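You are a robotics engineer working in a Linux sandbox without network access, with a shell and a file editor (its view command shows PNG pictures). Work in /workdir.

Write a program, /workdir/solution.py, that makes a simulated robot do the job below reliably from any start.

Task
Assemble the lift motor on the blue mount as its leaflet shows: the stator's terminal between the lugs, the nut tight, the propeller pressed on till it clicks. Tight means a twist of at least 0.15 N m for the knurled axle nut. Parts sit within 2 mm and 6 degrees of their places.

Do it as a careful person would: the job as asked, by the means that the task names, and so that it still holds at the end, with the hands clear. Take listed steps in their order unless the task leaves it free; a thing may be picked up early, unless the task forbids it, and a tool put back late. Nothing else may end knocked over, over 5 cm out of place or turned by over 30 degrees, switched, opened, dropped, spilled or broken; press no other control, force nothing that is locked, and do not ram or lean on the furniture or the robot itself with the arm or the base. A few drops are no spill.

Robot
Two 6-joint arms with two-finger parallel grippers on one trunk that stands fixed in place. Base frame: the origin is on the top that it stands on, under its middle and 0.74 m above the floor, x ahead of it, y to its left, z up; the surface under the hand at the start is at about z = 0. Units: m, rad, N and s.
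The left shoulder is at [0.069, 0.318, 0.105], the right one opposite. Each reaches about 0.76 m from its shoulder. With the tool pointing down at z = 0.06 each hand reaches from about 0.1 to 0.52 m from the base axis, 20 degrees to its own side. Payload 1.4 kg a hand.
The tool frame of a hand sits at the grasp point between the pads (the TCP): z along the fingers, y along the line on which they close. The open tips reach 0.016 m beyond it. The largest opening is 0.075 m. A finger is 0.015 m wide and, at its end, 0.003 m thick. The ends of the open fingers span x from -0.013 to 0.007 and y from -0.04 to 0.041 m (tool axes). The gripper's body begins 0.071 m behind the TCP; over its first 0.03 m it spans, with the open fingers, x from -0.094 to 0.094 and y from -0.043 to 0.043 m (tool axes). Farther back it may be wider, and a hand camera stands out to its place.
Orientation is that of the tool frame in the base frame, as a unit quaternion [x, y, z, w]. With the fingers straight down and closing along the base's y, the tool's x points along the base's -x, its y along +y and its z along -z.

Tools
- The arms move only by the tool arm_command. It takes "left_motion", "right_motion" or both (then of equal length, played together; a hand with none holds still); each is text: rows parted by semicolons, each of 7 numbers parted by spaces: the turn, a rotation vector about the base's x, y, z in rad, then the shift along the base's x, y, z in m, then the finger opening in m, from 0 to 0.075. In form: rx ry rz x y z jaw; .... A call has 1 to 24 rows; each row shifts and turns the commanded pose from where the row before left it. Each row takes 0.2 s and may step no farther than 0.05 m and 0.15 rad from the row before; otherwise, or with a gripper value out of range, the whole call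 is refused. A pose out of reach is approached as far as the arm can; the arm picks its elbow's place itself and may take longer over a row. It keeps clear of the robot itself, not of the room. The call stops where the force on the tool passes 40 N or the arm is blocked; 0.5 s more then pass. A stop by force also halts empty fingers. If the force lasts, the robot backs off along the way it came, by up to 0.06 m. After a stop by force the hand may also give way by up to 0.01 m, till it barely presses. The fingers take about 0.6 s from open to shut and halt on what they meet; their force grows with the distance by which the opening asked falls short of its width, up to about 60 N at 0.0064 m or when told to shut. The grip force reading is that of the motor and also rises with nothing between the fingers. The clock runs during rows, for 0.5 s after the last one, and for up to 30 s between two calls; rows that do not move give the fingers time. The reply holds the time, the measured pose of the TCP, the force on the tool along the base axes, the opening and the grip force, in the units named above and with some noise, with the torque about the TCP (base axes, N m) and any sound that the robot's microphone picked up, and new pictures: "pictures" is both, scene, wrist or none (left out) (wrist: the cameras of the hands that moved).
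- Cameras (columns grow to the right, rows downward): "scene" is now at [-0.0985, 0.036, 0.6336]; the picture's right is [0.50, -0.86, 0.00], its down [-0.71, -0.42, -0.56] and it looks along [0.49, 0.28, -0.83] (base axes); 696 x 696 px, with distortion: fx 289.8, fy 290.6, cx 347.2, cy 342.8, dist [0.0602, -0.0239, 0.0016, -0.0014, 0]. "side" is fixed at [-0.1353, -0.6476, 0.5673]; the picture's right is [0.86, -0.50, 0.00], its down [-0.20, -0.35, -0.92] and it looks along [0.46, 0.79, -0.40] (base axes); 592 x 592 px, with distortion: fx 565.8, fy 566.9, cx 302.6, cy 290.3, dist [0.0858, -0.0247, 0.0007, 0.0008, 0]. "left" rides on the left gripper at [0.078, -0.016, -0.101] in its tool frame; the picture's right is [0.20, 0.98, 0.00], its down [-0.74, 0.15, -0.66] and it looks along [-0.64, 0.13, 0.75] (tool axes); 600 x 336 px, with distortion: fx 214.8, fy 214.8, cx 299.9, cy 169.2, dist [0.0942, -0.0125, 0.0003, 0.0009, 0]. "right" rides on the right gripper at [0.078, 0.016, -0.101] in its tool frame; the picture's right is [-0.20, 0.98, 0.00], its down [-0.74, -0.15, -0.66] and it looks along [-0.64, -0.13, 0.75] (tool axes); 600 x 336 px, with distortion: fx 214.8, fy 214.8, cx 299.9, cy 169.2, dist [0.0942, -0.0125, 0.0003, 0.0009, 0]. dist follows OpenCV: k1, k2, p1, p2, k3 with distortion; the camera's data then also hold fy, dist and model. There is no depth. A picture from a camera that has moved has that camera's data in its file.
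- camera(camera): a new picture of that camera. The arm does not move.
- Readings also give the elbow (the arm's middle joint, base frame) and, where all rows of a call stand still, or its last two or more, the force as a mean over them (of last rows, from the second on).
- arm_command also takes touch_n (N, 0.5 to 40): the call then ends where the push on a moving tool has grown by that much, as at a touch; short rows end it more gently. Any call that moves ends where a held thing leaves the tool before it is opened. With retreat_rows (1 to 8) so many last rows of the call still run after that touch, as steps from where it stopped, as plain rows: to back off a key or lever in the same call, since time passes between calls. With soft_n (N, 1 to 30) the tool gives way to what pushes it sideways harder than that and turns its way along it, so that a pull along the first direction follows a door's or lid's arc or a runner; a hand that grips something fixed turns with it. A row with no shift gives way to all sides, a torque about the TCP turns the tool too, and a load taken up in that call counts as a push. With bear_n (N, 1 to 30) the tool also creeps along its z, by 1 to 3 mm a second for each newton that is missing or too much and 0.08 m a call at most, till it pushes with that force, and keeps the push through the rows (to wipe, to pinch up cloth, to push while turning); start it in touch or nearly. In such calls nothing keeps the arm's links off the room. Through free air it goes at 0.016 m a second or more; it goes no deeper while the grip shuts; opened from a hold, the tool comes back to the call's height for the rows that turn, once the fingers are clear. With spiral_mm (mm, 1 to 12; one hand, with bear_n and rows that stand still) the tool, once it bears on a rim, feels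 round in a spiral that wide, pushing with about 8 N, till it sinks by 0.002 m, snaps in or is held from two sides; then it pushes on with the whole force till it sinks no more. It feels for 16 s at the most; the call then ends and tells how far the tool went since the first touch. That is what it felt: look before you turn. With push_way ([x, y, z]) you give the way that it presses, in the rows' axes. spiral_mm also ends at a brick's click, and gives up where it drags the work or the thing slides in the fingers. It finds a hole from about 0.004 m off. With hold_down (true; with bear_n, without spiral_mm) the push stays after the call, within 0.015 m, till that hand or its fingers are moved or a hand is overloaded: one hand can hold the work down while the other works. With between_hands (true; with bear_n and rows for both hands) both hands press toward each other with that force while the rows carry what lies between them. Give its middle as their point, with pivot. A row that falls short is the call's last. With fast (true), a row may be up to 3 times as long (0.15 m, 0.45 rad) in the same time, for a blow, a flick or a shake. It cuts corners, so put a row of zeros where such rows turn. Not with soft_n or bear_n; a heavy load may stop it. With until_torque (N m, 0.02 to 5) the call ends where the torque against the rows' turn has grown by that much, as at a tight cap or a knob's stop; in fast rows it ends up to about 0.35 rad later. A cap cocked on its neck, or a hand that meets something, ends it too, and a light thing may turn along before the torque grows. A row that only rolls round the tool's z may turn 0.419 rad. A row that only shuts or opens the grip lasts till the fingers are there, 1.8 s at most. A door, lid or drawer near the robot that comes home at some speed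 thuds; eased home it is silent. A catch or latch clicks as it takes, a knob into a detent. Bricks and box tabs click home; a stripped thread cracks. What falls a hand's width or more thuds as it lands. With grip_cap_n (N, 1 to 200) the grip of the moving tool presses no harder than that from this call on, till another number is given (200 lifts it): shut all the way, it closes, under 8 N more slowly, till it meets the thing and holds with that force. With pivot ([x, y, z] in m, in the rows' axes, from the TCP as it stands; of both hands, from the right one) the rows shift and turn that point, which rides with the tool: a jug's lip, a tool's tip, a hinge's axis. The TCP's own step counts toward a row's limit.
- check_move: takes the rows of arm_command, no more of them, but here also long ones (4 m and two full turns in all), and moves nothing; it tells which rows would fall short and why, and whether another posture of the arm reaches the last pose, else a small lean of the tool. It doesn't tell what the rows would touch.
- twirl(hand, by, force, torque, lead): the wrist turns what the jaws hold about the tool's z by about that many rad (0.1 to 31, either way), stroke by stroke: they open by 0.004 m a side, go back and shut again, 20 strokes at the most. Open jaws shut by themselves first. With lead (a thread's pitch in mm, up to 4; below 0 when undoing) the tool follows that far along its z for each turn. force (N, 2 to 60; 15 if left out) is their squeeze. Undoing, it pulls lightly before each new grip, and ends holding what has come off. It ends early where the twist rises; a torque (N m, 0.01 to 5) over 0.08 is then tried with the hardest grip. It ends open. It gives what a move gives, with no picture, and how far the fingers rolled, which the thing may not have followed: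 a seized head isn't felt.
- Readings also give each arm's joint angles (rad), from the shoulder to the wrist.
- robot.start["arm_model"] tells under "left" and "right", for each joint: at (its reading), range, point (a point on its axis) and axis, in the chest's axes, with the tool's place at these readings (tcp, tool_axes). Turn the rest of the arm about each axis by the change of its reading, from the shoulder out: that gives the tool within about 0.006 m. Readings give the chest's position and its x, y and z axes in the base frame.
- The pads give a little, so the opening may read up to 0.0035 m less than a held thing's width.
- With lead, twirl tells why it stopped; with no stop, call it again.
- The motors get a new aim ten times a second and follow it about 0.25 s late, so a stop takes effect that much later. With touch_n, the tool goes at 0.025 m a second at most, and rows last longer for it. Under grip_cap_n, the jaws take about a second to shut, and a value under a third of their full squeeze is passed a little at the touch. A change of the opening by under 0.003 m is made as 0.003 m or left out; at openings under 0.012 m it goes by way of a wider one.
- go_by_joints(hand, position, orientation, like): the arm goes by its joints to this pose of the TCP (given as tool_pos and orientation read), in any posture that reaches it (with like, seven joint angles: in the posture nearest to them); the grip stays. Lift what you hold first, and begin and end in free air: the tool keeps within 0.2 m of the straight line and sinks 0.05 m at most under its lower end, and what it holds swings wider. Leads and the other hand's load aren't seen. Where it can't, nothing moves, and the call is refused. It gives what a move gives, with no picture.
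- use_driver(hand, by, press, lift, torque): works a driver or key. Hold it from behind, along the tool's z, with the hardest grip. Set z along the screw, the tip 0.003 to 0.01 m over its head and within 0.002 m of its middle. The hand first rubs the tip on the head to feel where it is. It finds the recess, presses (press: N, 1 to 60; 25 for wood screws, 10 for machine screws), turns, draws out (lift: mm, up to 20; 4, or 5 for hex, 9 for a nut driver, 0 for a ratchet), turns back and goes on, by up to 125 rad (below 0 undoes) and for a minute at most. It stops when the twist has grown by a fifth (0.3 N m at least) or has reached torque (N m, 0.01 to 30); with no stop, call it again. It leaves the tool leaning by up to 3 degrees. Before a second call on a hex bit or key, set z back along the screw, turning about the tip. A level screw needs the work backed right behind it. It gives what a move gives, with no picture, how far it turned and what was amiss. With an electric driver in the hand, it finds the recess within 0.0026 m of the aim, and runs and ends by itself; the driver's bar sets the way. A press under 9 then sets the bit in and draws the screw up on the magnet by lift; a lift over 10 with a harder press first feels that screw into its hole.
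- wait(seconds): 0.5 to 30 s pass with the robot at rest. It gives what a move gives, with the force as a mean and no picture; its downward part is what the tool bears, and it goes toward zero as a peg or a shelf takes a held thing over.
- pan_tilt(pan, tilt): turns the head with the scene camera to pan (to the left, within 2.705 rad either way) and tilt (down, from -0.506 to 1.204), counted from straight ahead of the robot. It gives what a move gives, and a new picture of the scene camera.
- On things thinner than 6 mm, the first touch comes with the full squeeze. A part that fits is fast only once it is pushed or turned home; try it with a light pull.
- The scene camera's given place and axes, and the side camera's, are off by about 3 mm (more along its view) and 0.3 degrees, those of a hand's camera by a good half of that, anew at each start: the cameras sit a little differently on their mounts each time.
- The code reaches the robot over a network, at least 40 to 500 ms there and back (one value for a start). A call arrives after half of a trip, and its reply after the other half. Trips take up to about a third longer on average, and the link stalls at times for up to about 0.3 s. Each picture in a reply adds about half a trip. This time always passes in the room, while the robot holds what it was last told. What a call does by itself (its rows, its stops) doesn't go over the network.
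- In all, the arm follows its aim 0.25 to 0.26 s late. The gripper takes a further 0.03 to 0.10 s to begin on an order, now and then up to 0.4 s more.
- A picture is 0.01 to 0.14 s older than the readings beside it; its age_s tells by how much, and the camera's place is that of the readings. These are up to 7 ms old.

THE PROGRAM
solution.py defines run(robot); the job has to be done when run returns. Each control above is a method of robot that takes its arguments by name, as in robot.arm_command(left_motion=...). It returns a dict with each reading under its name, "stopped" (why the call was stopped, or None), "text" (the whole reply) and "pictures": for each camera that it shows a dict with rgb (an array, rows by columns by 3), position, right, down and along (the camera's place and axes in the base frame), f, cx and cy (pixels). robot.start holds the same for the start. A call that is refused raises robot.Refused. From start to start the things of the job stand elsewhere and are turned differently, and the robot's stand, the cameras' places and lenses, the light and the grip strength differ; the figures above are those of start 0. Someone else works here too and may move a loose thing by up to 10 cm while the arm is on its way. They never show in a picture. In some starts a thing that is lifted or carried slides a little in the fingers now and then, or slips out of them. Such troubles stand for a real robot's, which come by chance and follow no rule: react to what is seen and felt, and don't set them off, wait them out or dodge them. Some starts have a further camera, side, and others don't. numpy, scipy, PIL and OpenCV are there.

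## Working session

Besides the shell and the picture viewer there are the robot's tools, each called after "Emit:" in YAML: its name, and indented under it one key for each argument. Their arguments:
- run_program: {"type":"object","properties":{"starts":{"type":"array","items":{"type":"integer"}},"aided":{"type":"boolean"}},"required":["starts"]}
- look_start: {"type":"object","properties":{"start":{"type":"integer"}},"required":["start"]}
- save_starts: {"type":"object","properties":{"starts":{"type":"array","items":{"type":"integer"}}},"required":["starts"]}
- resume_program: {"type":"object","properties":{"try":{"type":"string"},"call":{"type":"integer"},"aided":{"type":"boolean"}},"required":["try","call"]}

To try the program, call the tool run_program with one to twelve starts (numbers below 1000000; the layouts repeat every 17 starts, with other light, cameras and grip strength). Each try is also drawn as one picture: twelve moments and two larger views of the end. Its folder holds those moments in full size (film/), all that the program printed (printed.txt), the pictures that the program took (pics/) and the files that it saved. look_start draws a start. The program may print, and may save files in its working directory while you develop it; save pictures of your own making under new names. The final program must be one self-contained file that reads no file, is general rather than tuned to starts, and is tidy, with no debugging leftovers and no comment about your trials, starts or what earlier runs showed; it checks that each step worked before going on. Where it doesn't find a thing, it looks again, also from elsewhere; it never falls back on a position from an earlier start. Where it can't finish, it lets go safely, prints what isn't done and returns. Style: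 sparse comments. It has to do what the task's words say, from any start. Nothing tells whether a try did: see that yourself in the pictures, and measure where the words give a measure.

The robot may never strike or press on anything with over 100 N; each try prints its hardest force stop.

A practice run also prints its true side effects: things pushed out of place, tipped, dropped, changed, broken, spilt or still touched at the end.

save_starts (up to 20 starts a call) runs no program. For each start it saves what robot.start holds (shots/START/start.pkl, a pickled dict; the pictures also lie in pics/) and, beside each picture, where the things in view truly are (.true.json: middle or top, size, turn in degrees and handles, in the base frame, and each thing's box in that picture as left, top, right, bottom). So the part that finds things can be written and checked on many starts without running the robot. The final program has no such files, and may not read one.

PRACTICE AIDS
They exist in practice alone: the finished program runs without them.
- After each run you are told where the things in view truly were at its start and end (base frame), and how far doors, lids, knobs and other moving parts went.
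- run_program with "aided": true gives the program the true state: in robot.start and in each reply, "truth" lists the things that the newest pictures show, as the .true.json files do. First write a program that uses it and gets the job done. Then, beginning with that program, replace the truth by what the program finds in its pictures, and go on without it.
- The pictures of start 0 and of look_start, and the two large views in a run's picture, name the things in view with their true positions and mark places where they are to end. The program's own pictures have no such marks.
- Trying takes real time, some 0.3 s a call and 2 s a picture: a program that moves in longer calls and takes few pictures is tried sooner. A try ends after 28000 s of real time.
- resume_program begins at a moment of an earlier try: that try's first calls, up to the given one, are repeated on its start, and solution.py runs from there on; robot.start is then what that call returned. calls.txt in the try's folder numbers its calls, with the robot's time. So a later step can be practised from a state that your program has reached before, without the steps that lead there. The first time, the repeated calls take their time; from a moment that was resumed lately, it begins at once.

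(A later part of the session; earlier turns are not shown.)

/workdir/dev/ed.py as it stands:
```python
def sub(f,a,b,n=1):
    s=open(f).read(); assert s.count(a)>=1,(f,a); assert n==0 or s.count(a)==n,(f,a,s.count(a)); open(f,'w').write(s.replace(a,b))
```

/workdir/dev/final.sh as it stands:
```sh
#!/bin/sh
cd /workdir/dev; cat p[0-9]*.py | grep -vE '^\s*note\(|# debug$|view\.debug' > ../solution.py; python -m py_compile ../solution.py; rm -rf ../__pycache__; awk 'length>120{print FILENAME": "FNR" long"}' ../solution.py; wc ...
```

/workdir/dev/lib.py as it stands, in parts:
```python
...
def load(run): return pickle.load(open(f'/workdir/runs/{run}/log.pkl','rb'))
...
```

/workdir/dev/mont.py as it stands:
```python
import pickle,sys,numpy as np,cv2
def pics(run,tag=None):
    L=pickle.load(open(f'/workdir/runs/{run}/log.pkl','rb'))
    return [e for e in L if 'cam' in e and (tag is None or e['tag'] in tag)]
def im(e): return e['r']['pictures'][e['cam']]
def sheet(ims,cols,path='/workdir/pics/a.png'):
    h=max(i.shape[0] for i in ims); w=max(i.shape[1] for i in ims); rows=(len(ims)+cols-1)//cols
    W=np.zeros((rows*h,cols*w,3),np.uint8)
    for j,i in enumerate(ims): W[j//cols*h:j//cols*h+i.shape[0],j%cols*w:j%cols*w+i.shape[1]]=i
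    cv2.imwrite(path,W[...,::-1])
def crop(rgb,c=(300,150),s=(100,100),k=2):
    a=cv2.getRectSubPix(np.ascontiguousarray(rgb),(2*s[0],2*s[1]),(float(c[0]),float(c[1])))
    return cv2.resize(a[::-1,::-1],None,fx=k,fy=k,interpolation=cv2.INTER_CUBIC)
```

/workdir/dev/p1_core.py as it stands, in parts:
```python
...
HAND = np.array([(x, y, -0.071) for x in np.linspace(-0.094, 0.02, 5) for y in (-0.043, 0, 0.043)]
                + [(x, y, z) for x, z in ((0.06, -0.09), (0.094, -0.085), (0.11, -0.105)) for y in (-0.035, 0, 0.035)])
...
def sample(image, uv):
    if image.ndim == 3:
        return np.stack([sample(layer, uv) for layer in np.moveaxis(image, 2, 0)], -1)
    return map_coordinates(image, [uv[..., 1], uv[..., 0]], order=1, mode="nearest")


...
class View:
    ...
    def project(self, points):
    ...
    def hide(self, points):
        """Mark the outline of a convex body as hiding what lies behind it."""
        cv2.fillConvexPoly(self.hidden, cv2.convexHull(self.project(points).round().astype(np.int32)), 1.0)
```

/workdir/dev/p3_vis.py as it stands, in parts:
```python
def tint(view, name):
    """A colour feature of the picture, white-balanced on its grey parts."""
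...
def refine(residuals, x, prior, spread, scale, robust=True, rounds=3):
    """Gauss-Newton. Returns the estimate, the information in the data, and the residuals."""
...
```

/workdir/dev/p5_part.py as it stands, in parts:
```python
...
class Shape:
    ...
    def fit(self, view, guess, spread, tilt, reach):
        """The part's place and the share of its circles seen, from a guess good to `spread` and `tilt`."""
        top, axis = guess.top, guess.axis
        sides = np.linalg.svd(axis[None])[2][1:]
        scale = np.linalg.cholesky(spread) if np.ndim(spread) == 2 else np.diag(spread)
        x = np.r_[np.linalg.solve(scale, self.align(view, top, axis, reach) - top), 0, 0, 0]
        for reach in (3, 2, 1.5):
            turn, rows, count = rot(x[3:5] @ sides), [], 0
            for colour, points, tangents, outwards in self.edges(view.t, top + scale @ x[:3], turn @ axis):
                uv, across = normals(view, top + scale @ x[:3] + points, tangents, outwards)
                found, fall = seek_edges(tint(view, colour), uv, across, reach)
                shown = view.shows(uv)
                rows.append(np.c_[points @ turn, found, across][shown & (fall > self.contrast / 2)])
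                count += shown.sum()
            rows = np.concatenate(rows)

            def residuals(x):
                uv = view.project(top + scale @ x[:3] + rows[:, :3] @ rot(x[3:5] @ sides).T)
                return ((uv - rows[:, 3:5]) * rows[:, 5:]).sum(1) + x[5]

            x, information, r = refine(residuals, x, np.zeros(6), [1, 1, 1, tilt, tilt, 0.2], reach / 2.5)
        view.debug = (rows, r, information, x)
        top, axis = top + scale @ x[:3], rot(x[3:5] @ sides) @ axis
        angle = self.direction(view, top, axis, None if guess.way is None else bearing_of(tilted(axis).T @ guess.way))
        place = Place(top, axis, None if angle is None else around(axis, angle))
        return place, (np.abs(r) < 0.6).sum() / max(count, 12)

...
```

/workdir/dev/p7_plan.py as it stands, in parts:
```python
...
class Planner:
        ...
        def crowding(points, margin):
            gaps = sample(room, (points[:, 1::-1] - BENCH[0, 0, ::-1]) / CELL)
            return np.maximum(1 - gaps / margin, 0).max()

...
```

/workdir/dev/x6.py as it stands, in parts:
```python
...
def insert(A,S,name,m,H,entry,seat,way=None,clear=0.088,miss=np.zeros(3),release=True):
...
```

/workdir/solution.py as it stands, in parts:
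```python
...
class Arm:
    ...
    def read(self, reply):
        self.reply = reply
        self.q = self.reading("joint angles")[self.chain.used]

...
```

Emit:
run_program:
  starts: [112,113,114,115,116,117,118,119,120,121,122,123]
  aided: true

```text
start 112: the program ran to its end; ended at 719 s after 420 calls; force stops 0; side effects: none; picture: runs/033_start112/film.png
truly, at the start (base frame, m): ball bearing middle [0.314, -0.105, 0.022], turned 91.0 degrees; ball bearing middle [0.374, -0.105, 0.022], turned 91.0 degrees; brass bearing spacer middle [0.314, -0.16, 0.023], turned 91.0 degrees; copper-wound stator middle [0.392, -0.182, 0.019], turned -89.0 degrees; rotor bell middle [0.101, -0.023, 0.014], turned 128.0 degrees; knurled axle nut middle [0.483, -0.158, 0.018], turned 80.0 degrees; spinner propeller middle [0.367, 0.176, 0.02], turned -15.0 degrees; red motor arm middle [0.374, -0.37, 0.039], turned 90.0 degrees; white motor arm middle [0.43, -0.37, 0.039], turned 90.0 degrees; white motor arm middle [0.318, -0.37, 0.039], turned 90.0 degrees; arm board middle [0.397, -0.37, 0.009], turned -90.0 degrees; top plate middle [0.512, -0.37, 0.023], turned 0.0 degrees; red motor arm middle [0.262, -0.37, 0.039], turned 90.0 degrees; motor parts board middle [0.404, -0.15, 0.012], turned -89.0 degrees; lift motor leaflet middle [0.646, 0.05, 0.133], turned -90.0 degrees; quadcopter hub plate middle [0.375, -0.67, 0.024], turned -90.0 degrees
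truly, at the end (base frame, m): ball bearing middle [0.367, 0.05, 0.038], turned 100.0 degrees; ball bearing middle [0.367, 0.05, 0.055], turned 105.0 degrees; brass bearing spacer middle [0.367, 0.05, 0.047], turned 121.0 degrees; copper-wound stator middle [0.359, 0.05, 0.041], turned -90.0 degrees; rotor bell middle [0.366, 0.05, 0.051], turned 92.0 degrees; knurled axle nut middle [0.367, 0.05, 0.069], turned 129.0 degrees; spinner propeller middle [0.366, 0.05, 0.079], turned -93.0 degrees; white motor arm middle [0.318, -0.37, 0.039], turned 90.0 degrees; red motor arm middle [0.262, -0.37, 0.039], turned 90.0 degrees; red motor arm middle [0.374, -0.37, 0.039], turned 90.0 degrees; arm board middle [0.397, -0.37, 0.009], turned -90.0 degrees; white motor arm middle [0.43, -0.37, 0.039], turned 90.0 degrees; top plate middle [0.512, -0.37, 0.023], turned 0.0 degrees; quadcopter hub plate middle [0.375, -0.67, 0.024], turned -90.0 degrees; motor parts board middle [0.404, -0.15, 0.012], turned -89.0 degrees; red signal plug middle [-0.088, 0.311, 0.007], turned 0.0 degrees
The lift motor is assembled.
calls 419 clock [713.8] []

start 113: the program ran to its end; ended at 593 s after 386 calls; force stops 0; side effects: none; picture: runs/033_start113/film.png
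truly, at the start (base frame, m): ball bearing middle [0.199, 0.206, 0.022], turned 95.0 degrees; ball bearing middle [0.259, 0.211, 0.022], turned 95.0 degrees; brass bearing spacer middle [0.204, 0.151, 0.023], turned 95.0 degrees; copper-wound stator middle [0.282, 0.136, 0.019], turned -85.0 degrees; rotor bell middle [0.185, 0.086, 0.021], turned -152.0 degrees; knurled axle nut middle [0.38, 0.154, 0.018], turned -167.0 degrees; spinner propeller middle [0.26, 0.468, 0.02], turned 131.0 degrees; lift motor leaflet middle [0.542, 0.33, 0.133], turned -92.0 degrees; quadcopter leaflet middle [0.546, -0.37, 0.133], turned -90.0 degrees; quadcopter hub plate middle [0.275, -0.37, 0.024], turned -90.0 degrees; motor parts board middle [0.293, 0.169, 0.012], turned -85.0 degrees; top plate middle [0.412, -0.07, 0.023], turned 0.0 degrees; white motor arm middle [0.33, -0.07, 0.039], turned 90.0 degrees; arm board middle [0.297, -0.07, 0.009], turned -90.0 degrees; red motor arm middle [0.274, -0.07, 0.039], turned 90.0 degrees; white motor arm middle [0.218, -0.07, 0.039], turned 90.0 degrees
truly, at the end (base frame, m): ball bearing middle [0.267, 0.35, 0.055], turned 167.0 degrees; ball bearing middle [0.267, 0.35, 0.038], turned 132.0 degrees; brass bearing spacer middle [0.267, 0.35, 0.047], turned 126.0 degrees; copper-wound stator middle [0.259, 0.35, 0.041], turned -91.0 degrees; rotor bell middle [0.266, 0.35, 0.051], turned -42.0 degrees; knurled axle nut middle [0.267, 0.35, 0.069], turned -71.0 degrees; spinner propeller middle [0.266, 0.35, 0.079], turned 89.0 degrees; quadcopter hub plate middle [0.275, -0.37, 0.024], turned -90.0 degrees; quadcopter leaflet middle [0.546, -0.37, 0.133], turned -90.0 degrees; flight controller middle [0.362, -0.615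, 0.016], turned -90.0 degrees; clip-in battery middle [0.422, -0.612, 0.021], turned -90.0 degrees; orange push-on propeller middle [0.307, -0.675, 0.022], turned 0.0 degrees; green push-on propeller middle [0.257, -0.675, 0.022], turned 0.0 degrees; gold thumb nut middle [0.362, -0.677, 0.019], turned 90.0 degrees; propeller board middle [0.297, -0.675, 0.014], turned -90.0 degrees; nose camera middle [0.427, -0.671, 0.023], turned -90.0 degrees
The lift motor is assembled.
calls 385 clock [590.2] []

start 114: the program ran to its end; ended at 795 s after 396 calls; force stops 0; side effects: none; picture: runs/033_start114/film.png
truly, at the start (base frame, m): ball bearing middle [0.202, -0.022, 0.022], turned 66.0 degrees; ball bearing middle [0.257, -0.046, 0.022], turned 66.0 degrees; brass bearing spacer middle [0.18, -0.072, 0.023], turned 66.0 degrees; copper-wound stator middle [0.27, -0.152, 0.019], turned -171.0 degrees; rotor bell middle [0.386, -0.065, 0.021], turned 3.0 degrees; knurled axle nut middle [0.352, -0.159, 0.018], turned -110.0 degrees; spinner propeller middle [0.372, 0.173, 0.02], turned 160.0 degrees; red motor arm middle [0.374, -0.37, 0.039], turned 90.0 degrees; white motor arm middle [0.43, -0.37, 0.039], turned 90.0 degrees; white motor arm middle [0.318, -0.37, 0.039], turned 90.0 degrees; arm board middle [0.397, -0.37, 0.009], turned -90.0 degrees; top plate middle [0.512, -0.37, 0.023], turned 0.0 degrees; red motor arm middle [0.262, -0.37, 0.039], turned 90.0 degrees; motor parts board middle [0.266, -0.099, 0.012], turned -114.0 degrees; lift motor leaflet middle [0.63, -0.032, 0.133], turned -87.0 degrees; quadcopter hub plate middle [0.375, -0.67, 0.024], turned -90.0 degrees
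truly, at the end (base frame, m): ball bearing middle [0.367, 0.05, 0.055], turned 49.0 degrees; ball bearing middle [0.367, 0.05, 0.038], turned 60.0 degrees; brass bearing spacer middle [0.367, 0.05, 0.047], turned 53.0 degrees; copper-wound stator middle [0.359, 0.05, 0.041], turned -89.0 degrees; rotor bell middle [0.367, 0.051, 0.051], turned 17.0 degrees; knurled axle nut middle [0.367, 0.05, 0.069], turned -80.0 degrees; spinner propeller middle [0.367, 0.051, 0.079], turned 87.0 degrees; white motor arm middle [0.318, -0.37, 0.039], turned 90.0 degrees; red motor arm middle [0.374, -0.37, 0.039], turned 90.0 degrees; red motor arm middle [0.262, -0.37, 0.039], turned 90.0 degrees; arm board middle [0.397, -0.37, 0.009], turned -90.0 degrees; white motor arm middle [0.43, -0.37, 0.039], turned 90.0 degrees; top plate middle [0.512, -0.37, 0.023], turned 0.0 degrees; quadcopter hub plate middle [0.375, -0.67, 0.024], turned -90.0 degrees; motor parts board middle [0.266, -0.099, 0.012], turned -114.0 degrees; red signal plug middle [-0.088, 0.311, 0.007], turned 0.0 degrees
The lift motor is assembled.
calls 395 clock [788.7] []

start 115: the program ran to its end; ended at 751 s after 432 calls; force stops 0; side effects: none; picture: runs/033_start115/film.png
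truly, at the start (base frame, m): ball bearing middle [0.273, -0.097, 0.022], turned 72.0 degrees; ball bearing middle [0.33, -0.115, 0.022], turned 72.0 degrees; brass bearing spacer middle [0.256, -0.15, 0.023], turned 72.0 degrees; copper-wound stator middle [0.354, -0.213, 0.019], turned 151.0 degrees; rotor bell middle [0.101, -0.148, 0.014], turned 122.0 degrees; knurled axle nut middle [0.412, -0.236, 0.018], turned 72.0 degrees; spinner propeller middle [0.263, 0.176, 0.02], turned 82.0 degrees; white motor arm middle [0.38, -0.42, 0.039], turned 90.0 degrees; red motor arm middle [0.324, -0.42, 0.039], turned 90.0 degrees; top plate middle [0.462, -0.42, 0.023], turned 0.0 degrees; motor parts board middle [0.345, -0.167, 0.012], turned -108.0 degrees; arm board middle [0.347, -0.42, 0.009], turned -90.0 degrees; white motor arm middle [0.268, -0.42, 0.039], turned 90.0 degrees; red motor arm middle [0.212, -0.42, 0.039], turned 90.0 degrees; lift motor leaflet middle [0.596, 0.0, 0.133], turned -90.0 degrees; quadcopter hub plate middle [0.325, -0.72, 0.024], turned -90.0 degrees
truly, at the end (base frame, m): ball bearing middle [0.317, 0.0, 0.055], turned 78.0 degrees; ball bearing middle [0.317, 0.0, 0.038], turned 93.0 degrees; brass bearing spacer middle [0.317, 0.0, 0.047], turned 78.0 degrees; copper-wound stator middle [0.309, 0.0, 0.041], turned -89.0 degrees; rotor bell middle [0.317, 0.0, 0.051], turned 67.0 degrees; knurled axle nut middle [0.317, 0.0, 0.069], turned 49.0 degrees; spinner propeller middle [0.317, 0.0, 0.079], turned 92.0 degrees; red motor arm middle [0.324, -0.42, 0.039], turned 90.0 degrees; white motor arm middle [0.268, -0.42, 0.039], turned 90.0 degrees; white motor arm middle [0.38, -0.42, 0.039], turned 90.0 degrees; arm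 board middle [0.347, -0.42, 0.009], turned -90.0 degrees; red motor arm middle [0.212, -0.42, 0.039], turned 90.0 degrees; top plate middle [0.462, -0.42, 0.023], turned 0.0 degrees; motor parts board middle [0.345, -0.168, 0.012], turned -108.0 degrees; quadcopter hub plate middle [0.325, -0.72, 0.024], turned -90.0 degrees; quadcopter leaflet middle [0.596, -0.72, 0.133], turned -90.0 degrees
The lift motor is assembled.
calls 431 clock [746.4] []

start 116: the program ran to its end; ended at 584 s after 373 calls; force stops 0; side effects: none; picture: runs/033_start116/film.png
truly, at the start (base frame, m): ball bearing middle [0.182, -0.076, 0.022], turned 92.0 degrees; ball bearing middle [0.242, -0.074, 0.022], turned 92.0 degrees; brass bearing spacer middle [0.184, -0.131, 0.023], turned 92.0 degrees; copper-wound stator middle [0.262, -0.15, 0.019], turned -88.0 degrees; rotor bell middle [0.509, -0.137, 0.014], turned -65.0 degrees; knurled axle nut middle [0.348, -0.116, 0.018], turned 61.0 degrees; spinner propeller middle [0.322, 0.2, 0.02], turned 120.0 degrees; red motor arm middle [0.374, -0.37, 0.039], turned 90.0 degrees; white motor arm middle [0.43, -0.37, 0.039], turned 90.0 degrees; white motor arm middle [0.318, -0.37, 0.039], turned 90.0 degrees; arm board middle [0.397, -0.37, 0.009], turned -90.0 degrees; top plate middle [0.512, -0.37, 0.023], turned 0.0 degrees; red motor arm middle [0.262, -0.37, 0.039], turned 90.0 degrees; motor parts board middle [0.273, -0.118, 0.012], turned -88.0 degrees; lift motor leaflet middle [0.647, 0.163, 0.133], turned -91.0 degrees; quadcopter hub plate middle [0.375, -0.67, 0.024], turned -90.0 degrees
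truly, at the end (base frame, m): ball bearing middle [0.367, 0.05, 0.055], turned 79.0 degrees; ball bearing middle [0.367, 0.05, 0.038], turned 91.0 degrees; brass bearing spacer middle [0.367, 0.05, 0.047], turned 88.0 degrees; copper-wound stator middle [0.358, 0.05, 0.041], turned -90.0 degrees; rotor bell middle [0.366, 0.05, 0.051], turned -13.0 degrees; knurled axle nut middle [0.367, 0.05, 0.069], turned 71.0 degrees; spinner propeller middle [0.366, 0.05, 0.079], turned 88.0 degrees; white motor arm middle [0.318, -0.37, 0.039], turned 90.0 degrees; red motor arm middle [0.262, -0.37, 0.039], turned 90.0 degrees; red motor arm middle [0.374, -0.37, 0.039], turned 90.0 degrees; arm board middle [0.397, -0.37, 0.009], turned -90.0 degrees; white motor arm middle [0.43, -0.37, 0.039], turned 90.0 degrees; top plate middle [0.512, -0.37, 0.023], turned 0.0 degrees; quadcopter hub plate middle [0.375, -0.67, 0.024], turned -90.0 degrees; motor parts board middle [0.274, -0.118, 0.012], turned -88.0 degrees; red signal plug middle [-0.088, 0.311, 0.007], turned 0.0 degrees
The lift motor is assembled.
calls 372 clock [579.5] []

start 117: the program ran to its end; ended at 684 s after 413 calls; force stops 0; side effects: none; picture: runs/033_start117/film.png
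truly, at the start (base frame, m): ball bearing middle [0.291, -0.095, 0.022], turned 95.0 degrees; ball bearing middle [0.351, -0.09, 0.022], turned 95.0 degrees; brass bearing spacer middle [0.296, -0.15, 0.023], turned 95.0 degrees; copper-wound stator middle [0.375, -0.165, 0.019], turned -85.0 degrees; rotor bell middle [0.115, -0.103, 0.014], turned -39.0 degrees; knurled axle nut middle [0.479, -0.149, 0.018], turned 161.0 degrees; spinner propeller middle [0.315, 0.205, 0.02], turned -110.0 degrees; red motor arm middle [0.374, -0.37, 0.039], turned 90.0 degrees; white motor arm middle [0.43, -0.37, 0.039], turned 90.0 degrees; white motor arm middle [0.318, -0.37, 0.039], turned 90.0 degrees; arm board middle [0.397, -0.37, 0.009], turned -90.0 degrees; top plate middle [0.512, -0.37, 0.023], turned 0.0 degrees; red motor arm middle [0.262, -0.37, 0.039], turned 90.0 degrees; motor parts board middle [0.385, -0.132, 0.012], turned -85.0 degrees; lift motor leaflet middle [0.637, 0.019, 0.133], turned -89.0 degrees; quadcopter hub plate middle [0.375, -0.67, 0.024], turned -90.0 degrees
truly, at the end (base frame, m): ball bearing middle [0.367, 0.05, 0.055], turned 102.0 degrees; ball bearing middle [0.367, 0.05, 0.038], turned 118.0 degrees; brass bearing spacer middle [0.367, 0.05, 0.047], turned 121.0 degrees; copper-wound stator middle [0.359, 0.05, 0.041], turned -90.0 degrees; rotor bell middle [0.367, 0.05, 0.051], turned -63.0 degrees; knurled axle nut middle [0.367, 0.05, 0.069], turned -152.0 degrees; spinner propeller middle [0.367, 0.05, 0.079], turned -93.0 degrees; white motor arm middle [0.318, -0.37, 0.039], turned 90.0 degrees; red motor arm middle [0.262, -0.37, 0.039], turned 90.0 degrees; red motor arm middle [0.374, -0.37, 0.039], turned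 90.0 degrees; arm board middle [0.397, -0.37, 0.009], turned -90.0 degrees; white motor arm middle [0.43, -0.37, 0.039], turned 90.0 degrees; top plate middle [0.512, -0.37, 0.023], turned 0.0 degrees; quadcopter hub plate middle [0.375, -0.67, 0.024], turned -90.0 degrees; motor parts board middle [0.385, -0.132, 0.012], turned -85.0 degrees; red signal plug middle [-0.088, 0.311, 0.007], turned 0.0 degrees
The lift motor is assembled.
calls 412 clock [678.8] []

start 118: the program ran to its end; ended at 741 s after 410 calls; force stops 0; side effects: none; picture: runs/033_start118/film.png
truly, at the start (base frame, m): ball bearing middle [0.165, 0.244, 0.022], turned 85.0 degrees; ball bearing middle [0.225, 0.239, 0.022], turned 85.0 degrees; brass bearing spacer middle [0.161, 0.189, 0.023], turned 85.0 degrees; copper-wound stator middle [0.236, 0.161, 0.019], turned -95.0 degrees; rotor bell middle [0.338, 0.398, 0.018], turned -59.0 degrees; knurled axle nut middle [0.332, 0.14, 0.018], turned 85.0 degrees; spinner propeller middle [0.22, 0.511, 0.02], turned -98.0 degrees; quadcopter leaflet middle [0.546, -0.32, 0.133], turned -90.0 degrees; lift motor leaflet middle [0.539, 0.375, 0.133], turned -90.0 degrees; quadcopter hub plate middle [0.275, -0.32, 0.024], turned -90.0 degrees; motor parts board middle [0.251, 0.192, 0.012], turned -95.0 degrees; clip-in battery middle [0.422, -0.562, 0.021], turned -90.0 degrees; flight controller middle [0.362, -0.565, 0.016], turned -90.0 degrees; top plate middle [0.412, -0.02, 0.023], turned 0.0 degrees; white motor arm middle [0.33, -0.02, 0.039], turned 90.0 degrees; arm board middle [0.297, -0.02, 0.009], turned -90.0 degrees
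truly, at the end (base frame, m): ball bearing middle [0.267, 0.4, 0.038], turned 67.0 degrees; ball bearing middle [0.267, 0.4, 0.055], turned 90.0 degrees; brass bearing spacer middle [0.267, 0.4, 0.047], turned -157.0 degrees; copper-wound stator middle [0.259, 0.4, 0.041], turned -90.0 degrees; rotor bell middle [0.266, 0.4, 0.051], turned -29.0 degrees; knurled axle nut middle [0.267, 0.4, 0.069], turned -172.0 degrees; spinner propeller middle [0.266, 0.4, 0.079], turned -90.0 degrees; quadcopter hub plate middle [0.275, -0.32, 0.024], turned -90.0 degrees; flight controller middle [0.362, -0.565, 0.016], turned -90.0 degrees; clip-in battery middle [0.422, -0.562, 0.021], turned -90.0 degrees; quadcopter leaflet middle [0.546, -0.32, 0.133], turned -90.0 degrees; orange push-on propeller middle [0.307, -0.625, 0.022], turned 0.0 degrees; gold thumb nut middle [0.362, -0.627, 0.019], turned 90.0 degrees; green push-on propeller middle [0.257, -0.625, 0.022], turned 0.0 degrees; propeller board middle [0.297, -0.625, 0.014], turned -90.0 degrees; green push-on propeller middle [0.207, -0.625, 0.022], turned 0.0 degrees
The lift motor is assembled.
calls 409 clock [737.9] []

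start 119: the program ran to its end; ended at 659 s after 378 calls; force stops 0; side effects: none; picture: runs/033_start119/film.png
truly, at the start (base frame, m): ball bearing middle [0.211, 0.18, 0.022], turned 98.0 degrees; ball bearing middle [0.27, 0.188, 0.022], turned 98.0 degrees; brass bearing spacer middle [0.218, 0.126, 0.023], turned 98.0 degrees; copper-wound stator middle [0.3, 0.125, 0.019], turned 79.0 degrees; rotor bell middle [0.188, 0.401, 0.014], turned 139.0 degrees; knurled axle nut middle [0.396, 0.115, 0.018], turned 98.0 degrees; spinner propeller middle [0.303, 0.545, 0.02], turned -76.0 degrees; quadcopter hub plate middle [0.325, -0.37, 0.024], turned -90.0 degrees; quadcopter leaflet middle [0.596, -0.37, 0.133], turned -90.0 degrees; white motor arm middle [0.38, -0.07, 0.039], turned 90.0 degrees; arm board middle [0.347, -0.07, 0.009], turned -90.0 degrees; top plate middle [0.462, -0.07, 0.023], turned 0.0 degrees; red motor arm middle [0.324, -0.07, 0.039], turned 90.0 degrees; white motor arm middle [0.268, -0.07, 0.039], turned 90.0 degrees; red motor arm middle [0.212, -0.07, 0.039], turned 90.0 degrees; flight controller middle [0.412, -0.615, 0.016], turned -90.0 degrees
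truly, at the end (base frame, m): ball bearing middle [0.317, 0.35, 0.055], turned 149.0 degrees; ball bearing middle [0.317, 0.35, 0.038], turned 151.0 degrees; brass bearing spacer middle [0.317, 0.35, 0.047], turned 157.0 degrees; copper-wound stator middle [0.309, 0.35, 0.041], turned -90.0 degrees; rotor bell middle [0.316, 0.35, 0.051], turned 66.0 degrees; knurled axle nut middle [0.317, 0.35, 0.069], turned -173.0 degrees; spinner propeller middle [0.316, 0.35, 0.079], turned -91.0 degrees; quadcopter hub plate middle [0.325, -0.37, 0.024], turned -90.0 degrees; quadcopter leaflet middle [0.596, -0.37, 0.133], turned -90.0 degrees; clip-in battery middle [0.472, -0.612, 0.021], turned -90.0 degrees; green push-on propeller middle [0.307, -0.675, 0.022], turned 0.0 degrees; orange push-on propeller middle [0.357, -0.675, 0.022], turned 0.0 degrees; green push-on propeller middle [0.257, -0.675, 0.022], turned 0.0 degrees; propeller board middle [0.347, -0.675, 0.014], turned -90.0 degrees; orange push-on propeller middle [0.207, -0.675, 0.022], turned 0.0 degrees; gold thumb nut middle [0.412, -0.677, 0.019], turned 90.0 degrees
The lift motor is assembled.
calls 377 clock [656.0] []

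start 120: the program ran to its end; ended at 649 s after 415 calls; force stops 0; side effects: none; picture: runs/033_start120/film.png
truly, at the start (base frame, m): ball bearing middle [0.235, -0.082, 0.022], turned 69.0 degrees; ball bearing middle [0.292, -0.103, 0.022], turned 69.0 degrees; brass bearing spacer middle [0.216, -0.134, 0.023], turned 69.0 degrees; copper-wound stator middle [0.28, -0.181, 0.019], turned -111.0 degrees; rotor bell middle [0.434, -0.067, 0.014], turned -126.0 degrees; knurled axle nut middle [0.363, -0.202, 0.018], turned -50.0 degrees; spinner propeller middle [0.348, 0.217, 0.02], turned 49.0 degrees; red motor arm middle [0.374, -0.37, 0.039], turned 90.0 degrees; white motor arm middle [0.43, -0.37, 0.039], turned 90.0 degrees; white motor arm middle [0.318, -0.37, 0.039], turned 90.0 degrees; arm board middle [0.397, -0.37, 0.009], turned -90.0 degrees; top plate middle [0.512, -0.37, 0.023], turned 0.0 degrees; red motor arm middle [0.262, -0.37, 0.039], turned 90.0 degrees; motor parts board middle [0.304, -0.156, 0.012], turned -111.0 degrees; lift motor leaflet middle [0.612, 0.005, 0.133], turned -92.0 degrees; quadcopter hub plate middle [0.375, -0.67, 0.024], turned -90.0 degrees
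truly, at the end (base frame, m): ball bearing middle [0.367, 0.05, 0.055], turned 63.0 degrees; ball bearing middle [0.367, 0.05, 0.038], turned 81.0 degrees; brass bearing spacer middle [0.367, 0.05, 0.047], turned 71.0 degrees; copper-wound stator middle [0.358, 0.05, 0.041], turned -89.0 degrees; rotor bell middle [0.367, 0.05, 0.051], turned -87.0 degrees; knurled axle nut middle [0.367, 0.05, 0.069], turned -19.0 degrees; spinner propeller middle [0.367, 0.05, 0.079], turned 88.0 degrees; white motor arm middle [0.318, -0.37, 0.039], turned 90.0 degrees; red motor arm middle [0.262, -0.37, 0.039], turned 90.0 degrees; red motor arm middle [0.374, -0.37, 0.039], turned 90.0 degrees; arm board middle [0.397, -0.37, 0.009], turned -90.0 degrees; white motor arm middle [0.43, -0.37, 0.039], turned 90.0 degrees; top plate middle [0.512, -0.37, 0.023], turned 0.0 degrees; motor parts board middle [0.305, -0.157, 0.012], turned -111.0 degrees; quadcopter hub plate middle [0.375, -0.67, 0.024], turned -90.0 degrees; red signal plug middle [-0.088, 0.311, 0.007], turned 0.0 degrees
The lift motor is assembled.
calls 413 clock [643.0] []

start 121: the program ran to its end; ended at 620 s after 397 calls; force stops 0; side effects: none; picture: runs/033_start121/film.png
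truly, at the start (base frame, m): ball bearing middle [0.206, 0.204, 0.022], turned 62.0 degrees; ball bearing middle [0.259, 0.176, 0.022], turned 62.0 degrees; brass bearing spacer middle [0.181, 0.156, 0.023], turned 62.0 degrees; copper-wound stator middle [0.248, 0.108, 0.019], turned 60.0 degrees; rotor bell middle [0.113, 0.04, 0.014], turned -107.0 degrees; knurled axle nut middle [0.352, 0.089, 0.018], turned -149.0 degrees; spinner propeller middle [0.318, 0.389, 0.02], turned 54.0 degrees; lift motor leaflet middle [0.579, 0.343, 0.133], turned -88.0 degrees; quadcopter hub plate middle [0.325, -0.42, 0.024], turned -90.0 degrees; white motor arm middle [0.38, -0.12, 0.039], turned 90.0 degrees; arm board middle [0.347, -0.12, 0.009], turned -90.0 degrees; top plate middle [0.462, -0.12, 0.023], turned 0.0 degrees; red motor arm middle [0.324, -0.12, 0.039], turned 90.0 degrees; quadcopter leaflet middle [0.596, -0.42, 0.133], turned -90.0 degrees; white motor arm middle [0.268, -0.12, 0.039], turned 90.0 degrees; motor parts board middle [0.265, 0.123, 0.012], turned -118.0 degrees
truly, at the end (base frame, m): ball bearing middle [0.317, 0.3, 0.055], turned 150.0 degrees; ball bearing middle [0.317, 0.3, 0.038], turned 90.0 degrees; brass bearing spacer middle [0.317, 0.3, 0.047], turned 115.0 degrees; copper-wound stator middle [0.309, 0.3, 0.041], turned -90.0 degrees; rotor bell middle [0.316, 0.3, 0.051], turned -29.0 degrees; knurled axle nut middle [0.317, 0.3, 0.069], turned -112.0 degrees; spinner propeller middle [0.316, 0.3, 0.079], turned 89.0 degrees; quadcopter hub plate middle [0.325, -0.42, 0.024], turned -90.0 degrees; quadcopter leaflet middle [0.596, -0.42, 0.133], turned -90.0 degrees; arm board middle [0.347, -0.12, 0.009], turned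 -90.0 degrees; red motor arm middle [0.324, -0.12, 0.039], turned 90.0 degrees; white motor arm middle [0.268, -0.12, 0.039], turned 90.0 degrees; white motor arm middle [0.38, -0.12, 0.039], turned 90.0 degrees; flight controller middle [0.412, -0.665, 0.016], turned -90.0 degrees; red motor arm middle [0.212, -0.12, 0.039], turned 90.0 degrees; top plate middle [0.462, -0.12, 0.023], turned 0.0 degrees
The lift motor is assembled.
calls 396 clock [616.7] []

start 122: the program ran to its end; ended at 695 s after 435 calls; force stops 0; side effects: none; picture: runs/033_start122/film.png
truly, at the start (base frame, m): ball bearing middle [0.307, -0.085, 0.022], turned 93.0 degrees; ball bearing middle [0.367, -0.083, 0.022], turned 93.0 degrees; brass bearing spacer middle [0.31, -0.14, 0.023], turned 93.0 degrees; copper-wound stator middle [0.388, -0.159, 0.019], turned -87.0 degrees; rotor bell middle [0.194, -0.111, 0.014], turned -178.0 degrees; knurled axle nut middle [0.486, -0.167, 0.018], turned 93.0 degrees; spinner propeller middle [0.241, 0.139, 0.02], turned -66.0 degrees; red motor arm middle [0.374, -0.37, 0.039], turned 90.0 degrees; white motor arm middle [0.43, -0.37, 0.039], turned 90.0 degrees; white motor arm middle [0.318, -0.37, 0.039], turned 90.0 degrees; arm board middle [0.397, -0.37, 0.009], turned -90.0 degrees; top plate middle [0.512, -0.37, 0.023], turned 0.0 degrees; red motor arm middle [0.262, -0.37, 0.039], turned 90.0 degrees; motor parts board middle [0.399, -0.126, 0.012], turned -87.0 degrees; lift motor leaflet middle [0.64, 0.013, 0.133], turned -91.0 degrees; quadcopter hub plate middle [0.375, -0.67, 0.024], turned -90.0 degrees
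truly, at the end (base frame, m): ball bearing middle [0.367, 0.05, 0.038], turned 102.0 degrees; ball bearing middle [0.367, 0.05, 0.055], turned 116.0 degrees; brass bearing spacer middle [0.367, 0.05, 0.047], turned 116.0 degrees; copper-wound stator middle [0.359, 0.05, 0.041], turned -89.0 degrees; rotor bell middle [0.366, 0.05, 0.051], turned 177.0 degrees; knurled axle nut middle [0.367, 0.05, 0.069], turned 135.0 degrees; spinner propeller middle [0.366, 0.05, 0.079], turned -92.0 degrees; white motor arm middle [0.318, -0.37, 0.039], turned 90.0 degrees; red motor arm middle [0.262, -0.37, 0.039], turned 90.0 degrees; red motor arm middle [0.374, -0.37, 0.039], turned 90.0 degrees; arm board middle [0.397, -0.37, 0.009], turned -90.0 degrees; white motor arm middle [0.43, -0.37, 0.039], turned 90.0 degrees; top plate middle [0.512, -0.37, 0.023], turned 0.0 degrees; motor parts board middle [0.399, -0.126, 0.012], turned -87.0 degrees; quadcopter hub plate middle [0.375, -0.67, 0.024], turned -90.0 degrees; red signal plug middle [-0.088, 0.311, 0.007], turned 0.0 degrees
The lift motor is assembled.
calls 433 clock [689.2] []

start 123: the program ran to its end; ended at 671 s after 391 calls; force stops 0; side effects: none; picture: runs/033_start123/film.png
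truly, at the start (base frame, m): ball bearing middle [0.259, -0.103, 0.022], turned 95.0 degrees; ball bearing middle [0.318, -0.097, 0.022], turned 95.0 degrees; brass bearing spacer middle [0.264, -0.158, 0.023], turned 95.0 degrees; copper-wound stator middle [0.359, -0.187, 0.019], turned 96.0 degrees; rotor bell middle [0.493, -0.141, 0.019], turned -3.0 degrees; knurled axle nut middle [0.42, -0.163, 0.018], turned 6.0 degrees; spinner propeller middle [0.427, 0.141, 0.02], turned -151.0 degrees; red motor arm middle [0.374, -0.37, 0.039], turned 90.0 degrees; white motor arm middle [0.43, -0.37, 0.039], turned 90.0 degrees; white motor arm middle [0.318, -0.37, 0.039], turned 90.0 degrees; arm board middle [0.397, -0.37, 0.009], turned -90.0 degrees; top plate middle [0.512, -0.37, 0.023], turned 0.0 degrees; red motor arm middle [0.262, -0.37, 0.039], turned 90.0 degrees; motor parts board middle [0.352, -0.139, 0.012], turned -85.0 degrees; lift motor leaflet middle [0.64, 0.038, 0.133], turned -90.0 degrees; quadcopter hub plate middle [0.375, -0.67, 0.024], turned -90.0 degrees
truly, at the end (base frame, m): ball bearing middle [0.367, 0.05, 0.055], turned 100.0 degrees; ball bearing middle [0.367, 0.05, 0.038], turned 106.0 degrees; brass bearing spacer middle [0.367, 0.05, 0.047], turned 115.0 degrees; copper-wound stator middle [0.359, 0.05, 0.041], turned -90.0 degrees; rotor bell middle [0.366, 0.051, 0.051], turned 47.0 degrees; knurled axle nut middle [0.367, 0.05, 0.069], turned 31.0 degrees; spinner propeller middle [0.366, 0.051, 0.079], turned -91.0 degrees; white motor arm middle [0.318, -0.37, 0.039], turned 90.0 degrees; red motor arm middle [0.262, -0.37, 0.039], turned 90.0 degrees; red motor arm middle [0.374, -0.37, 0.039], turned 90.0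 degrees; arm board middle [0.397, -0.37, 0.009], turned -90.0 degrees; white motor arm middle [0.43, -0.37, 0.039], turned 90.0 degrees; top plate middle [0.512, -0.37, 0.023], turned 0.0 degrees; motor parts board middle [0.352, -0.139, 0.012], turned -85.0 degrees; quadcopter hub plate middle [0.375, -0.67, 0.024], turned -90.0 degrees; red signal plug middle [-0.088, 0.311, 0.007], turned 0.0 degrees
The lift motor is assembled.
calls 390 clock [666.3] []
```

```bash
cd /workdir; python /tmp/k3.py 033; python /tmp/k6.py 033; python /tmp/k4.py spacer 033; python /tmp/k4.py nut 033; cat /tmp/k3.py /tmp/k4.py
```

```text
033_start113 motor parts board@54-55 [1. 0. 3.]; motor parts board@55-56 [-1. -1. -3.]
033_start112 layout 10 30 (208, 'r', 'lift', 0) foot x 0.549 yaw -90
033_start113 layout 11 29 (188, 'l', 'lift', 0) foot x 0.446 yaw -92
033_start114 layout 12 78 (369, 'l', 'lift', 0) foot x 0.533 yaw -87
033_start115 layout 13 56 (203, 'r', 'lift', 0) foot x 0.499 yaw -90
033_start116 layout 14 29 (140, 'r', 'lift', 0) foot x 0.550 yaw -91
033_start117 layout 15 34 (196, 'r', 'lift', 0) foot x 0.540 yaw -89
033_start118 layout 16 36 (145, 'l', 'lift', 0) foot x 0.443 yaw -90
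033_start119 layout 0 71 (171, 'l', 'lift', 0) foot x 0.475 yaw -89
033_start120 layout 1 40 (160, 'r', 'lift', 0) foot x 0.515 yaw -92
033_start121 layout 2 65 (192, 'l', 'lift', 0) foot x 0.482 yaw -88
033_start122 layout 3 27 (223, 'r', 'lift', 0) foot x 0.543 yaw -91
033_start123 layout 4 8 (152, 'r', 'lift', 0) foot x 0.543 yaw -90
start112 [top 6.8 dz+0.1 (+0+0)>(+0+0) z54.5 est54.0]
start113 [top 7.5 dz+4.2 (-1+0)>(-3+0) z70.0 est65.3] [top 3.5 dz+0.4 (+1+1)>(+0+0) z56.0 est55.2]
start114 [top 6.9 dz-1.5 (+0+1)>(+0+0) z55.0 est56.2]
start115 [top 8.1 dz+1.7 (-1+0)>(+0+0) z60.5 est59.1]
start116 [top 6.6 dz-0.9 (+0+0)>(+0+0) z59.5 est60.0]
start117 [top 8.8 dz-0.5 (+1+1)>(+0+0) z58.5 est59.6]
start118 [top 8.1 dz+1.5 (+1+0)>(+0+0) z60.5 est58.5]
start119 [top 7.3 dz+0.9 (+0+0)>(+0+0) z56.0 est55.0]
start120 [top 7.4 dz+0.1 (+0+0)>(+0+0) z58.5 est58.2]
start121 [top 7.4 dz+2.5 (-1+0)>(-2+0) z69.5 est67.1] [top 5.1 dz+0.2 (+1+0)>(+0+0) z57.5 est57.6]
start122 [top 9.2 dz+0.4 (+0+0)>(+0+0) z58.5 est57.9]
start123 [top 9.3 dz+0.0 (+0+0)>(+0+0) z59.5 est59.6]
start112 [top 7.1 dz-0.2 (-4+2)>(-5+2) z69.5 est69.6] [top 7.2 dz+0.2 (-1-1)>(+0+0) z67.0 est67.3]
start113 [top 5.7 dz+0.7 (-1+6)>(-2+6) z69.5 est68.5] [top 4.8 dz+0.3 (+0+1)>(+0+0) z67.0 est66.8]
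start114 [top 7.8 dz+0.1 (-4+3)>(-4+4) z69.5 est69.2] [top 7.5 dz+0.0 (+0+0)>(+0+0) z67.0 est67.1]
start115 [top 7.3 dz+1.1 (-4+2)>(-5+2) z69.5 est68.4] [top 6.2 dz+0.1 (+0+1)>(+0+0) z67.0 est66.9]
start116 [top 7.3 dz-0.5 (-5+3)>(-5+2) z70.0 est69.6] [top 7.5 dz+0.1 (+0+0)>(+0+0) z67.0 est67.1]
start117 [top 7.0 dz+0.1 (-4+3)>(-4+2) z69.5 est69.5] [top 7.1 dz+0.4 (+0+0)>(+0+0) z67.0 est66.9]
start118 [top 5.3 dz+2.3 (-4+6)>(-5+5) z69.5 est67.4] [top 3.3 dz+0.1 (+1+0)>(+0+0) z67.0 est66.9]
start119 [top 7.7 dz+0.6 (-2+4)>(-3+4) z69.5 est68.8] [top 7.0 dz+0.1 (+0+1)>(+0+0) z67.0 est67.1]
start120 [top 8.8 dz+0.3 (-5+2)>(-5+2) z69.5 est69.0] [top 8.1 dz+0.1 (-1-1)>(+0+0) z67.0 est67.1]
start121 [top 5.5 dz+1.8 (-2+5)>(-3+5) z69.5 est67.6] [top 3.6 dz+0.3 (+0+0)>(+0+0) z67.0 est67.2]
start122 [top 7.6 dz+2.5 (-6+1)>(-7+1) z69.5 est66.8] [top 4.4 dz+0.2 (+0+0)>(+0+0) z67.0 est66.9]
start123 [top 8.4 dz-0.9 (-4+4)>(-4+3) z69.5 est70.4] [top 9.5 dz-0.4 (-1+0)>(+0+0) z67.0 est67.4]
import sys,glob; sys.path.insert(0,'/workdir/dev')
from lib import *
# which things that are not parts moved, and between which calls
for d in sorted(sum([glob.glob('/workdir/runs/'+p+'*/log.pkl') for p in sys.argv[1:]],[])):
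    run=d.split('/')[-2]; L=load(run); last={}; out=[]
    for i,e in enumerate(L):
        for t in e['r'].get('truth',[]) or []:
            n=t['name']
            if not any(k in n for k in ('leaflet','board','top plate','hub plate')): continue
            c=np.array(t['centre'])
            if n in last and norm(c-last[n][1])>0.0025: out.append(f"{n}@{last[n][0]}-{i} {((c-last[n][1])*1000).round()}"); last[n]=(i,c)
            elif n in last: last[n]=(i,last[n][1])
            else: last[n]=(i,c)
    if out: print(run,'; '.join(out[:14]))
import glob,re,sys,numpy as np
part=sys.argv[1]
for f in sorted(sum([glob.glob('/workdir/runs/'+p+'*/notes.txt') for p in sys.argv[2:]],[])):
    cur=None; rows=[]; prev=None; ent=False; top=None
    txt=open(f).read(); m=re.search(r'mount [\d.]+ \[(.*?)\]',txt)
    ax=None
    for l in txt.splitlines():
        w=l.split()
        if len(w)<3: continue
        if w[1]=='==':
            cur=w[2]
        if w[1]=='axle' and ax is None:
            t=re.search(r'T\((\S+) (\S+)',l); ax=np.array([float(t[1]),float(t[2])]) if t else None
        if cur!=part: continue
        if w[1]=='held': top=float(re.search(r'\[(.*?)\]',l)[1].split()[2])
        if w[1]=='enter': ent=True
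        if w[1]=='foot':
            e=np.array(re.search(r'\[(.*?)\]',l)[1].split(),float); t=re.search(r'T\((\S+) (\S+) z(-?\d+)-(\d+) t(\d+)',l)
            if not t or ax is None: continue
            H={'spacer':10,'nut':19,'bearing':7}[part]; tz=(int(t[3])+int(t[4]))/2-H/2; xy=np.array([float(t[1]),float(t[2])])-ax
            if ent and prev is not None: rows.append('[top%4.1f dz%+4.1f (%+d%+d)>(%+d%+d) z%.1f est%.1f]'%(prev[2],prev[0],*prev[1],*xy,tz,e[2])); ent=False
            prev=(tz-e[2],xy,top)
    print(f.split('/')[-2][4:],' '.join(rows))
```

```bash
cd /workdir/dev; ./final.sh; cd ..; awk 'length>120{print FNR": "$0}' solution.py; python -m pyflakes solution.py 2>&1 | head; python - <<'E'
import ast,re,collections
src=open('/workdir/solution.py').read(); t=ast.parse(src)
names=collections.Counter(re.findall(r'[A-Za-z_]\w*',src))
for n in ast.walk(t):
    if isinstance(n,(ast.FunctionDef,ast.ClassDef)) and names[n.name]<2: print('unused def',n.name)
    if isinstance(n,ast.Name) and isinstance(n.ctx,ast.Store) and names[n.id]<2: print('unused name',n.id,n.lineno)
    if isinstance(n,ast.Attribute) and isinstance(n.ctx,ast.Store) and names[n.attr]<2: print('unused attr',n.attr,n.lineno)
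for f in ast.walk(t):
    if isinstance(f,ast.FunctionDef):
        st={n.id for n in ast.walk(f) if isinstance(n,ast.Name) and isinstance(n.ctx,ast.Store)}|{a.arg for a in f.args.args}
        ld={n.id for n in ast.walk(f) if isinstance(n,ast.Name) and isinstance(n.ctx,ast.Load)}
        u=st-ld-{'_','self'}
        if u: print('unused local',f.name,u)
E
grep -n "debug\|note(\|print(" solution.py
```

```text
../solution.py: 669 long
../solution.py: 1151 long
../solution.py: 1271 long
1869 ../solution.py
669:         red, light = (sample(tint(view, name), view.project(found.top + self.RING * 0.0105)) for name in ("red", "light"))
1151:                 puts += [(cost + crowd + crowding(p + HAND @ R.T, 0.02), pitch, (p, R)) for cost, pitch, p, R in options]
1271:             view.hide(np.r_[joints[2] + 1.3 * cube, joints[2] + crest * np.sign(crest[2]) + 1.3 * cube, joints[3] + cube])
python3.13: No module named pyflakes
unused local match_pose {'score'}
unused local direction {'axis', 'view', 'guess', 'top'}
unused local fit {'information'}
1028:def footprint(shape, place):
1248:                obstacles += footprint(shape, place)
1866:        print("The lift motor is assembled.")
1868:        print(f"Not done: {', '.join(step.shape.name for step in STEPS[len(job.done):])} ({trouble}).")
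```

```bash
cd /workdir/dev; cat > /tmp/e.py <<'E'
import sys; sys.path.insert(0,'/workdir/dev')
from ed import sub
sub('p5_part.py','''        red, light = (sample(tint(view, name), view.project(found.top + self.RING * 0.0105)) for name in ("red", "light"))
        return found, share * np.mean(red < 0.5 * light + 0.05)
''','''        rim = view.project(found.top + self.RING * 0.0105)
        return found, share * np.mean(sample(tint(view, "red") - 0.5 * tint(view, "light"), rim) < 0.05)
''')
sub('p5_part.py','x, information, r = refine(residuals, x, np.zeros(6), [1, 1, 1, tilt','x, _, r = refine(residuals, x, np.zeros(6), [1, 1, 1, tilt')
sub('p5_part.py','view.debug = (rows, r, information, x)','view.debug = (rows, r, x)')
sub('p7_plan.py','''                puts += [(cost + crowd + crowding(p + HAND @ R.T, 0.02), pitch, (p, R)) for cost, pitch, p, R in options]
''','''                for cost, pitch, p, R in options:
                    puts.append((cost + crowd + crowding(p + HAND @ R.T, 0.02), pitch, (p, R)))
''')
sub('p8_job.py','''            view.hide(np.r_[joints[2] + 1.3 * cube, joints[2] + crest * np.sign(crest[2]) + 1.3 * cube, joints[3] + cube])
''','''            elbow = joints[2] + 1.3 * cube
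            view.hide(np.r_[elbow, elbow + crest * np.sign(crest[2]), joints[3] + cube])
''')
E
python /tmp/e.py; cat /tmp/lay.py | head -30; ls /workdir/shots | head -40
```

```text
import json,glob,numpy as np
for k in range(17):
    T={}
    for f in glob.glob(f'/workdir/shots/{k}/pics/*.true.json'):
        for t in json.load(open(f))['things']:
            T[(t['name'],tuple(t['centre']))]=t
    print('L',k)
    o=''
    for (n,c),t in sorted(T.items()):
        if any(w in n for w in ('motor arm','top plate')): continue
        o+=f" {n.split()[-1] if 'leaf' not in n else n}({c[0]*1000:.0f},{c[1]*1000:.0f},{c[2]*1000:.0f} y{t.get('yaw')} t{t.get('tilt')})"
    print(o)
print(json.dumps(json.load(open('/workdir/shots/1/pics/000_scene.true.json')))[:2500])
0
1
10
11
12
13
14
15
16
2
3
4
5
6
7
8
9
```

```bash
cd /workdir/dev; cat > /tmp/lay2.py <<'E'
import sys,glob,json; sys.path.insert(0,'/workdir/dev')
from lib import *
from collections import defaultdict
# layouts relative to the mount, from aided runs
out={}
for d in sorted(glob.glob('/workdir/runs/03[13]*/log.pkl')+glob.glob('/workdir/runs/027*/log.pkl'),reverse=True):
    run=d.split('/')[-2]; k=int(run.split('start')[1])%17
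    if k in out: continue
    L=load(run); T={}
    for e in L[:60]:
        for t in e['r'].get('truth',[]) or []:
            T.setdefault(t['name'],t)
    m=np.round(np.array([e['mount'][0] for e in L if e.get('mount')][0])[:2]*1000)
    m=np.array([round((m[0]-17)/50)*50+17, round(m[1]/50)*50])
    o='L%2d mount(%d,%d) '%(k,*m)
    for n,s in (('motor parts board','tray'),('rotor bell','bell'),('spinner propeller','prop'),('copper-wound stator','stat'),('knurled axle nut','nut'),('lift motor leaflet','leaf')):
        if n in T:
            t=T[n]; c=np.array(t['centre'])*1000
            o+=' %s(%4d,%4d y%4d%s)'%(s,c[0]-m[0],c[1]-m[1],t['yaw'],' t%d'%t['tilt'] if s=='bell' else '')
    out[k]=o
for k in sorted(out): print(out[k])
E
python /tmp/lay2.py
```

```text
L 0 mount(317,350)  tray( -11,-202 y -82) bell(-129,  51 y 139 t0) prop( -14, 195 y -76) stat( -17,-225 y  79) nut(  79,-235 y  98) leaf( 255,  69 y -89)
L 1 mount(367,50)  tray( -63,-206 y-111) bell(  67,-117 y-126 t0) prop( -19, 167 y  49) stat( -87,-231 y-111) nut(  -4,-252 y -50) leaf( 245, -45 y -92)
L 2 mount(317,300)  tray( -52,-177 y-118) bell(-204,-260 y-107 t0) prop(   1,  89 y  54) stat( -69,-192 y  60) nut(  35,-211 y-149) leaf( 262,  43 y -88)
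L 3 mount(367,50)  tray(  32,-176 y -87) bell(-173,-161 y-178 t0) prop(-126,  89 y -66) stat(  21,-209 y -87) nut( 119,-217 y  93) leaf( 273, -37 y -91)
L 4 mount(367,50)  tray( -15,-189 y -85) bell( 126,-191 y  -3 t10) prop(  60,  91 y-151) stat(  -8,-237 y  96) nut(  53,-213 y   6) leaf( 273, -12 y -90)
L 5 mount(267,300)  tray( -62,-189 y-105) bell(  55,-125 y  40 t11) prop(   2, 103 y-119) stat( -93,-217 y 160) nut(  34,-244 y -24) leaf( 260, -83 y -91)
L 6 mount(367,50)  tray(  25,-196 y -96) bell(-104,-254 y 118 t13) prop( -30, 174 y -55) stat(   9,-226 y -96) nut( 105,-249 y  84) leaf( 276, -25 y -89)
L 7 mount(317,300)  tray( -39,-185 y -95) bell(   7, -63 y 147 t9) prop( -92, 143 y  -6) stat( -54,-216 y -95) nut(  58,-248 y 105) leaf( 248, -56 y -98)
L 8 mount(367,50)  tray(  32,-177 y -76) bell(-155, -53 y  10 t0) prop( -48, 133 y 132) stat(  27,-211 y -76) nut( 125,-199 y 104) leaf( 279,   0 y -90)
L 9 mount(267,250)  tray( -49,-165 y -82) bell(-127,-262 y -81 t12) prop(  15,  73 y -74) stat( -57,-198 y -82) nut(  41,-198 y  98) leaf( 277, -16 y -90)
L10 mount(367,50)  tray(  37,-200 y -89) bell(-266, -73 y 128 t0) prop(   0, 126 y -15) stat(  25,-232 y -89) nut( 116,-208 y  80) leaf( 279,   0 y -90)
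L11 mount(267,350)  tray(  26,-181 y -85) bell( -82,-264 y-152 t14) prop(  -7, 118 y 131) stat(  15,-214 y -85) nut( 113,-196 y-167) leaf( 275, -20 y -92)
L12 mount(367,50)  tray(-101,-149 y-114) bell(  19,-115 y   3 t15) prop(   5, 123 y 160) stat( -97,-202 y-171) nut( -15,-209 y-110) leaf( 263, -82 y -87)
L13 mount(317,0)  tray(  28,-167 y-108) bell(-216,-148 y 122 t0) prop( -54, 176 y  82) stat(  37,-213 y 151) nut(  95,-236 y  72) leaf( 279,   0 y -90)
L14 mount(367,50)  tray( -94,-168 y -88) bell( 142,-187 y -65 t0) prop( -45, 150 y 120) stat(-105,-200 y -88) nut( -19,-166 y  61) leaf( 280, 113 y -91)
L15 mount(367,50)  tray(  18,-182 y -85) bell(-252,-153 y -39 t0) prop( -52, 155 y-110) stat(   8,-215 y -85) nut( 112,-199 y 161) leaf( 270, -31 y -89)
L16 mount(267,400)  tray( -16,-208 y -95) bell(  71,  -2 y -59 t7) prop( -47, 111 y -98) stat( -31,-239 y -95) nut(  65,-260 y  85) leaf( 272, -25 y -90)
```

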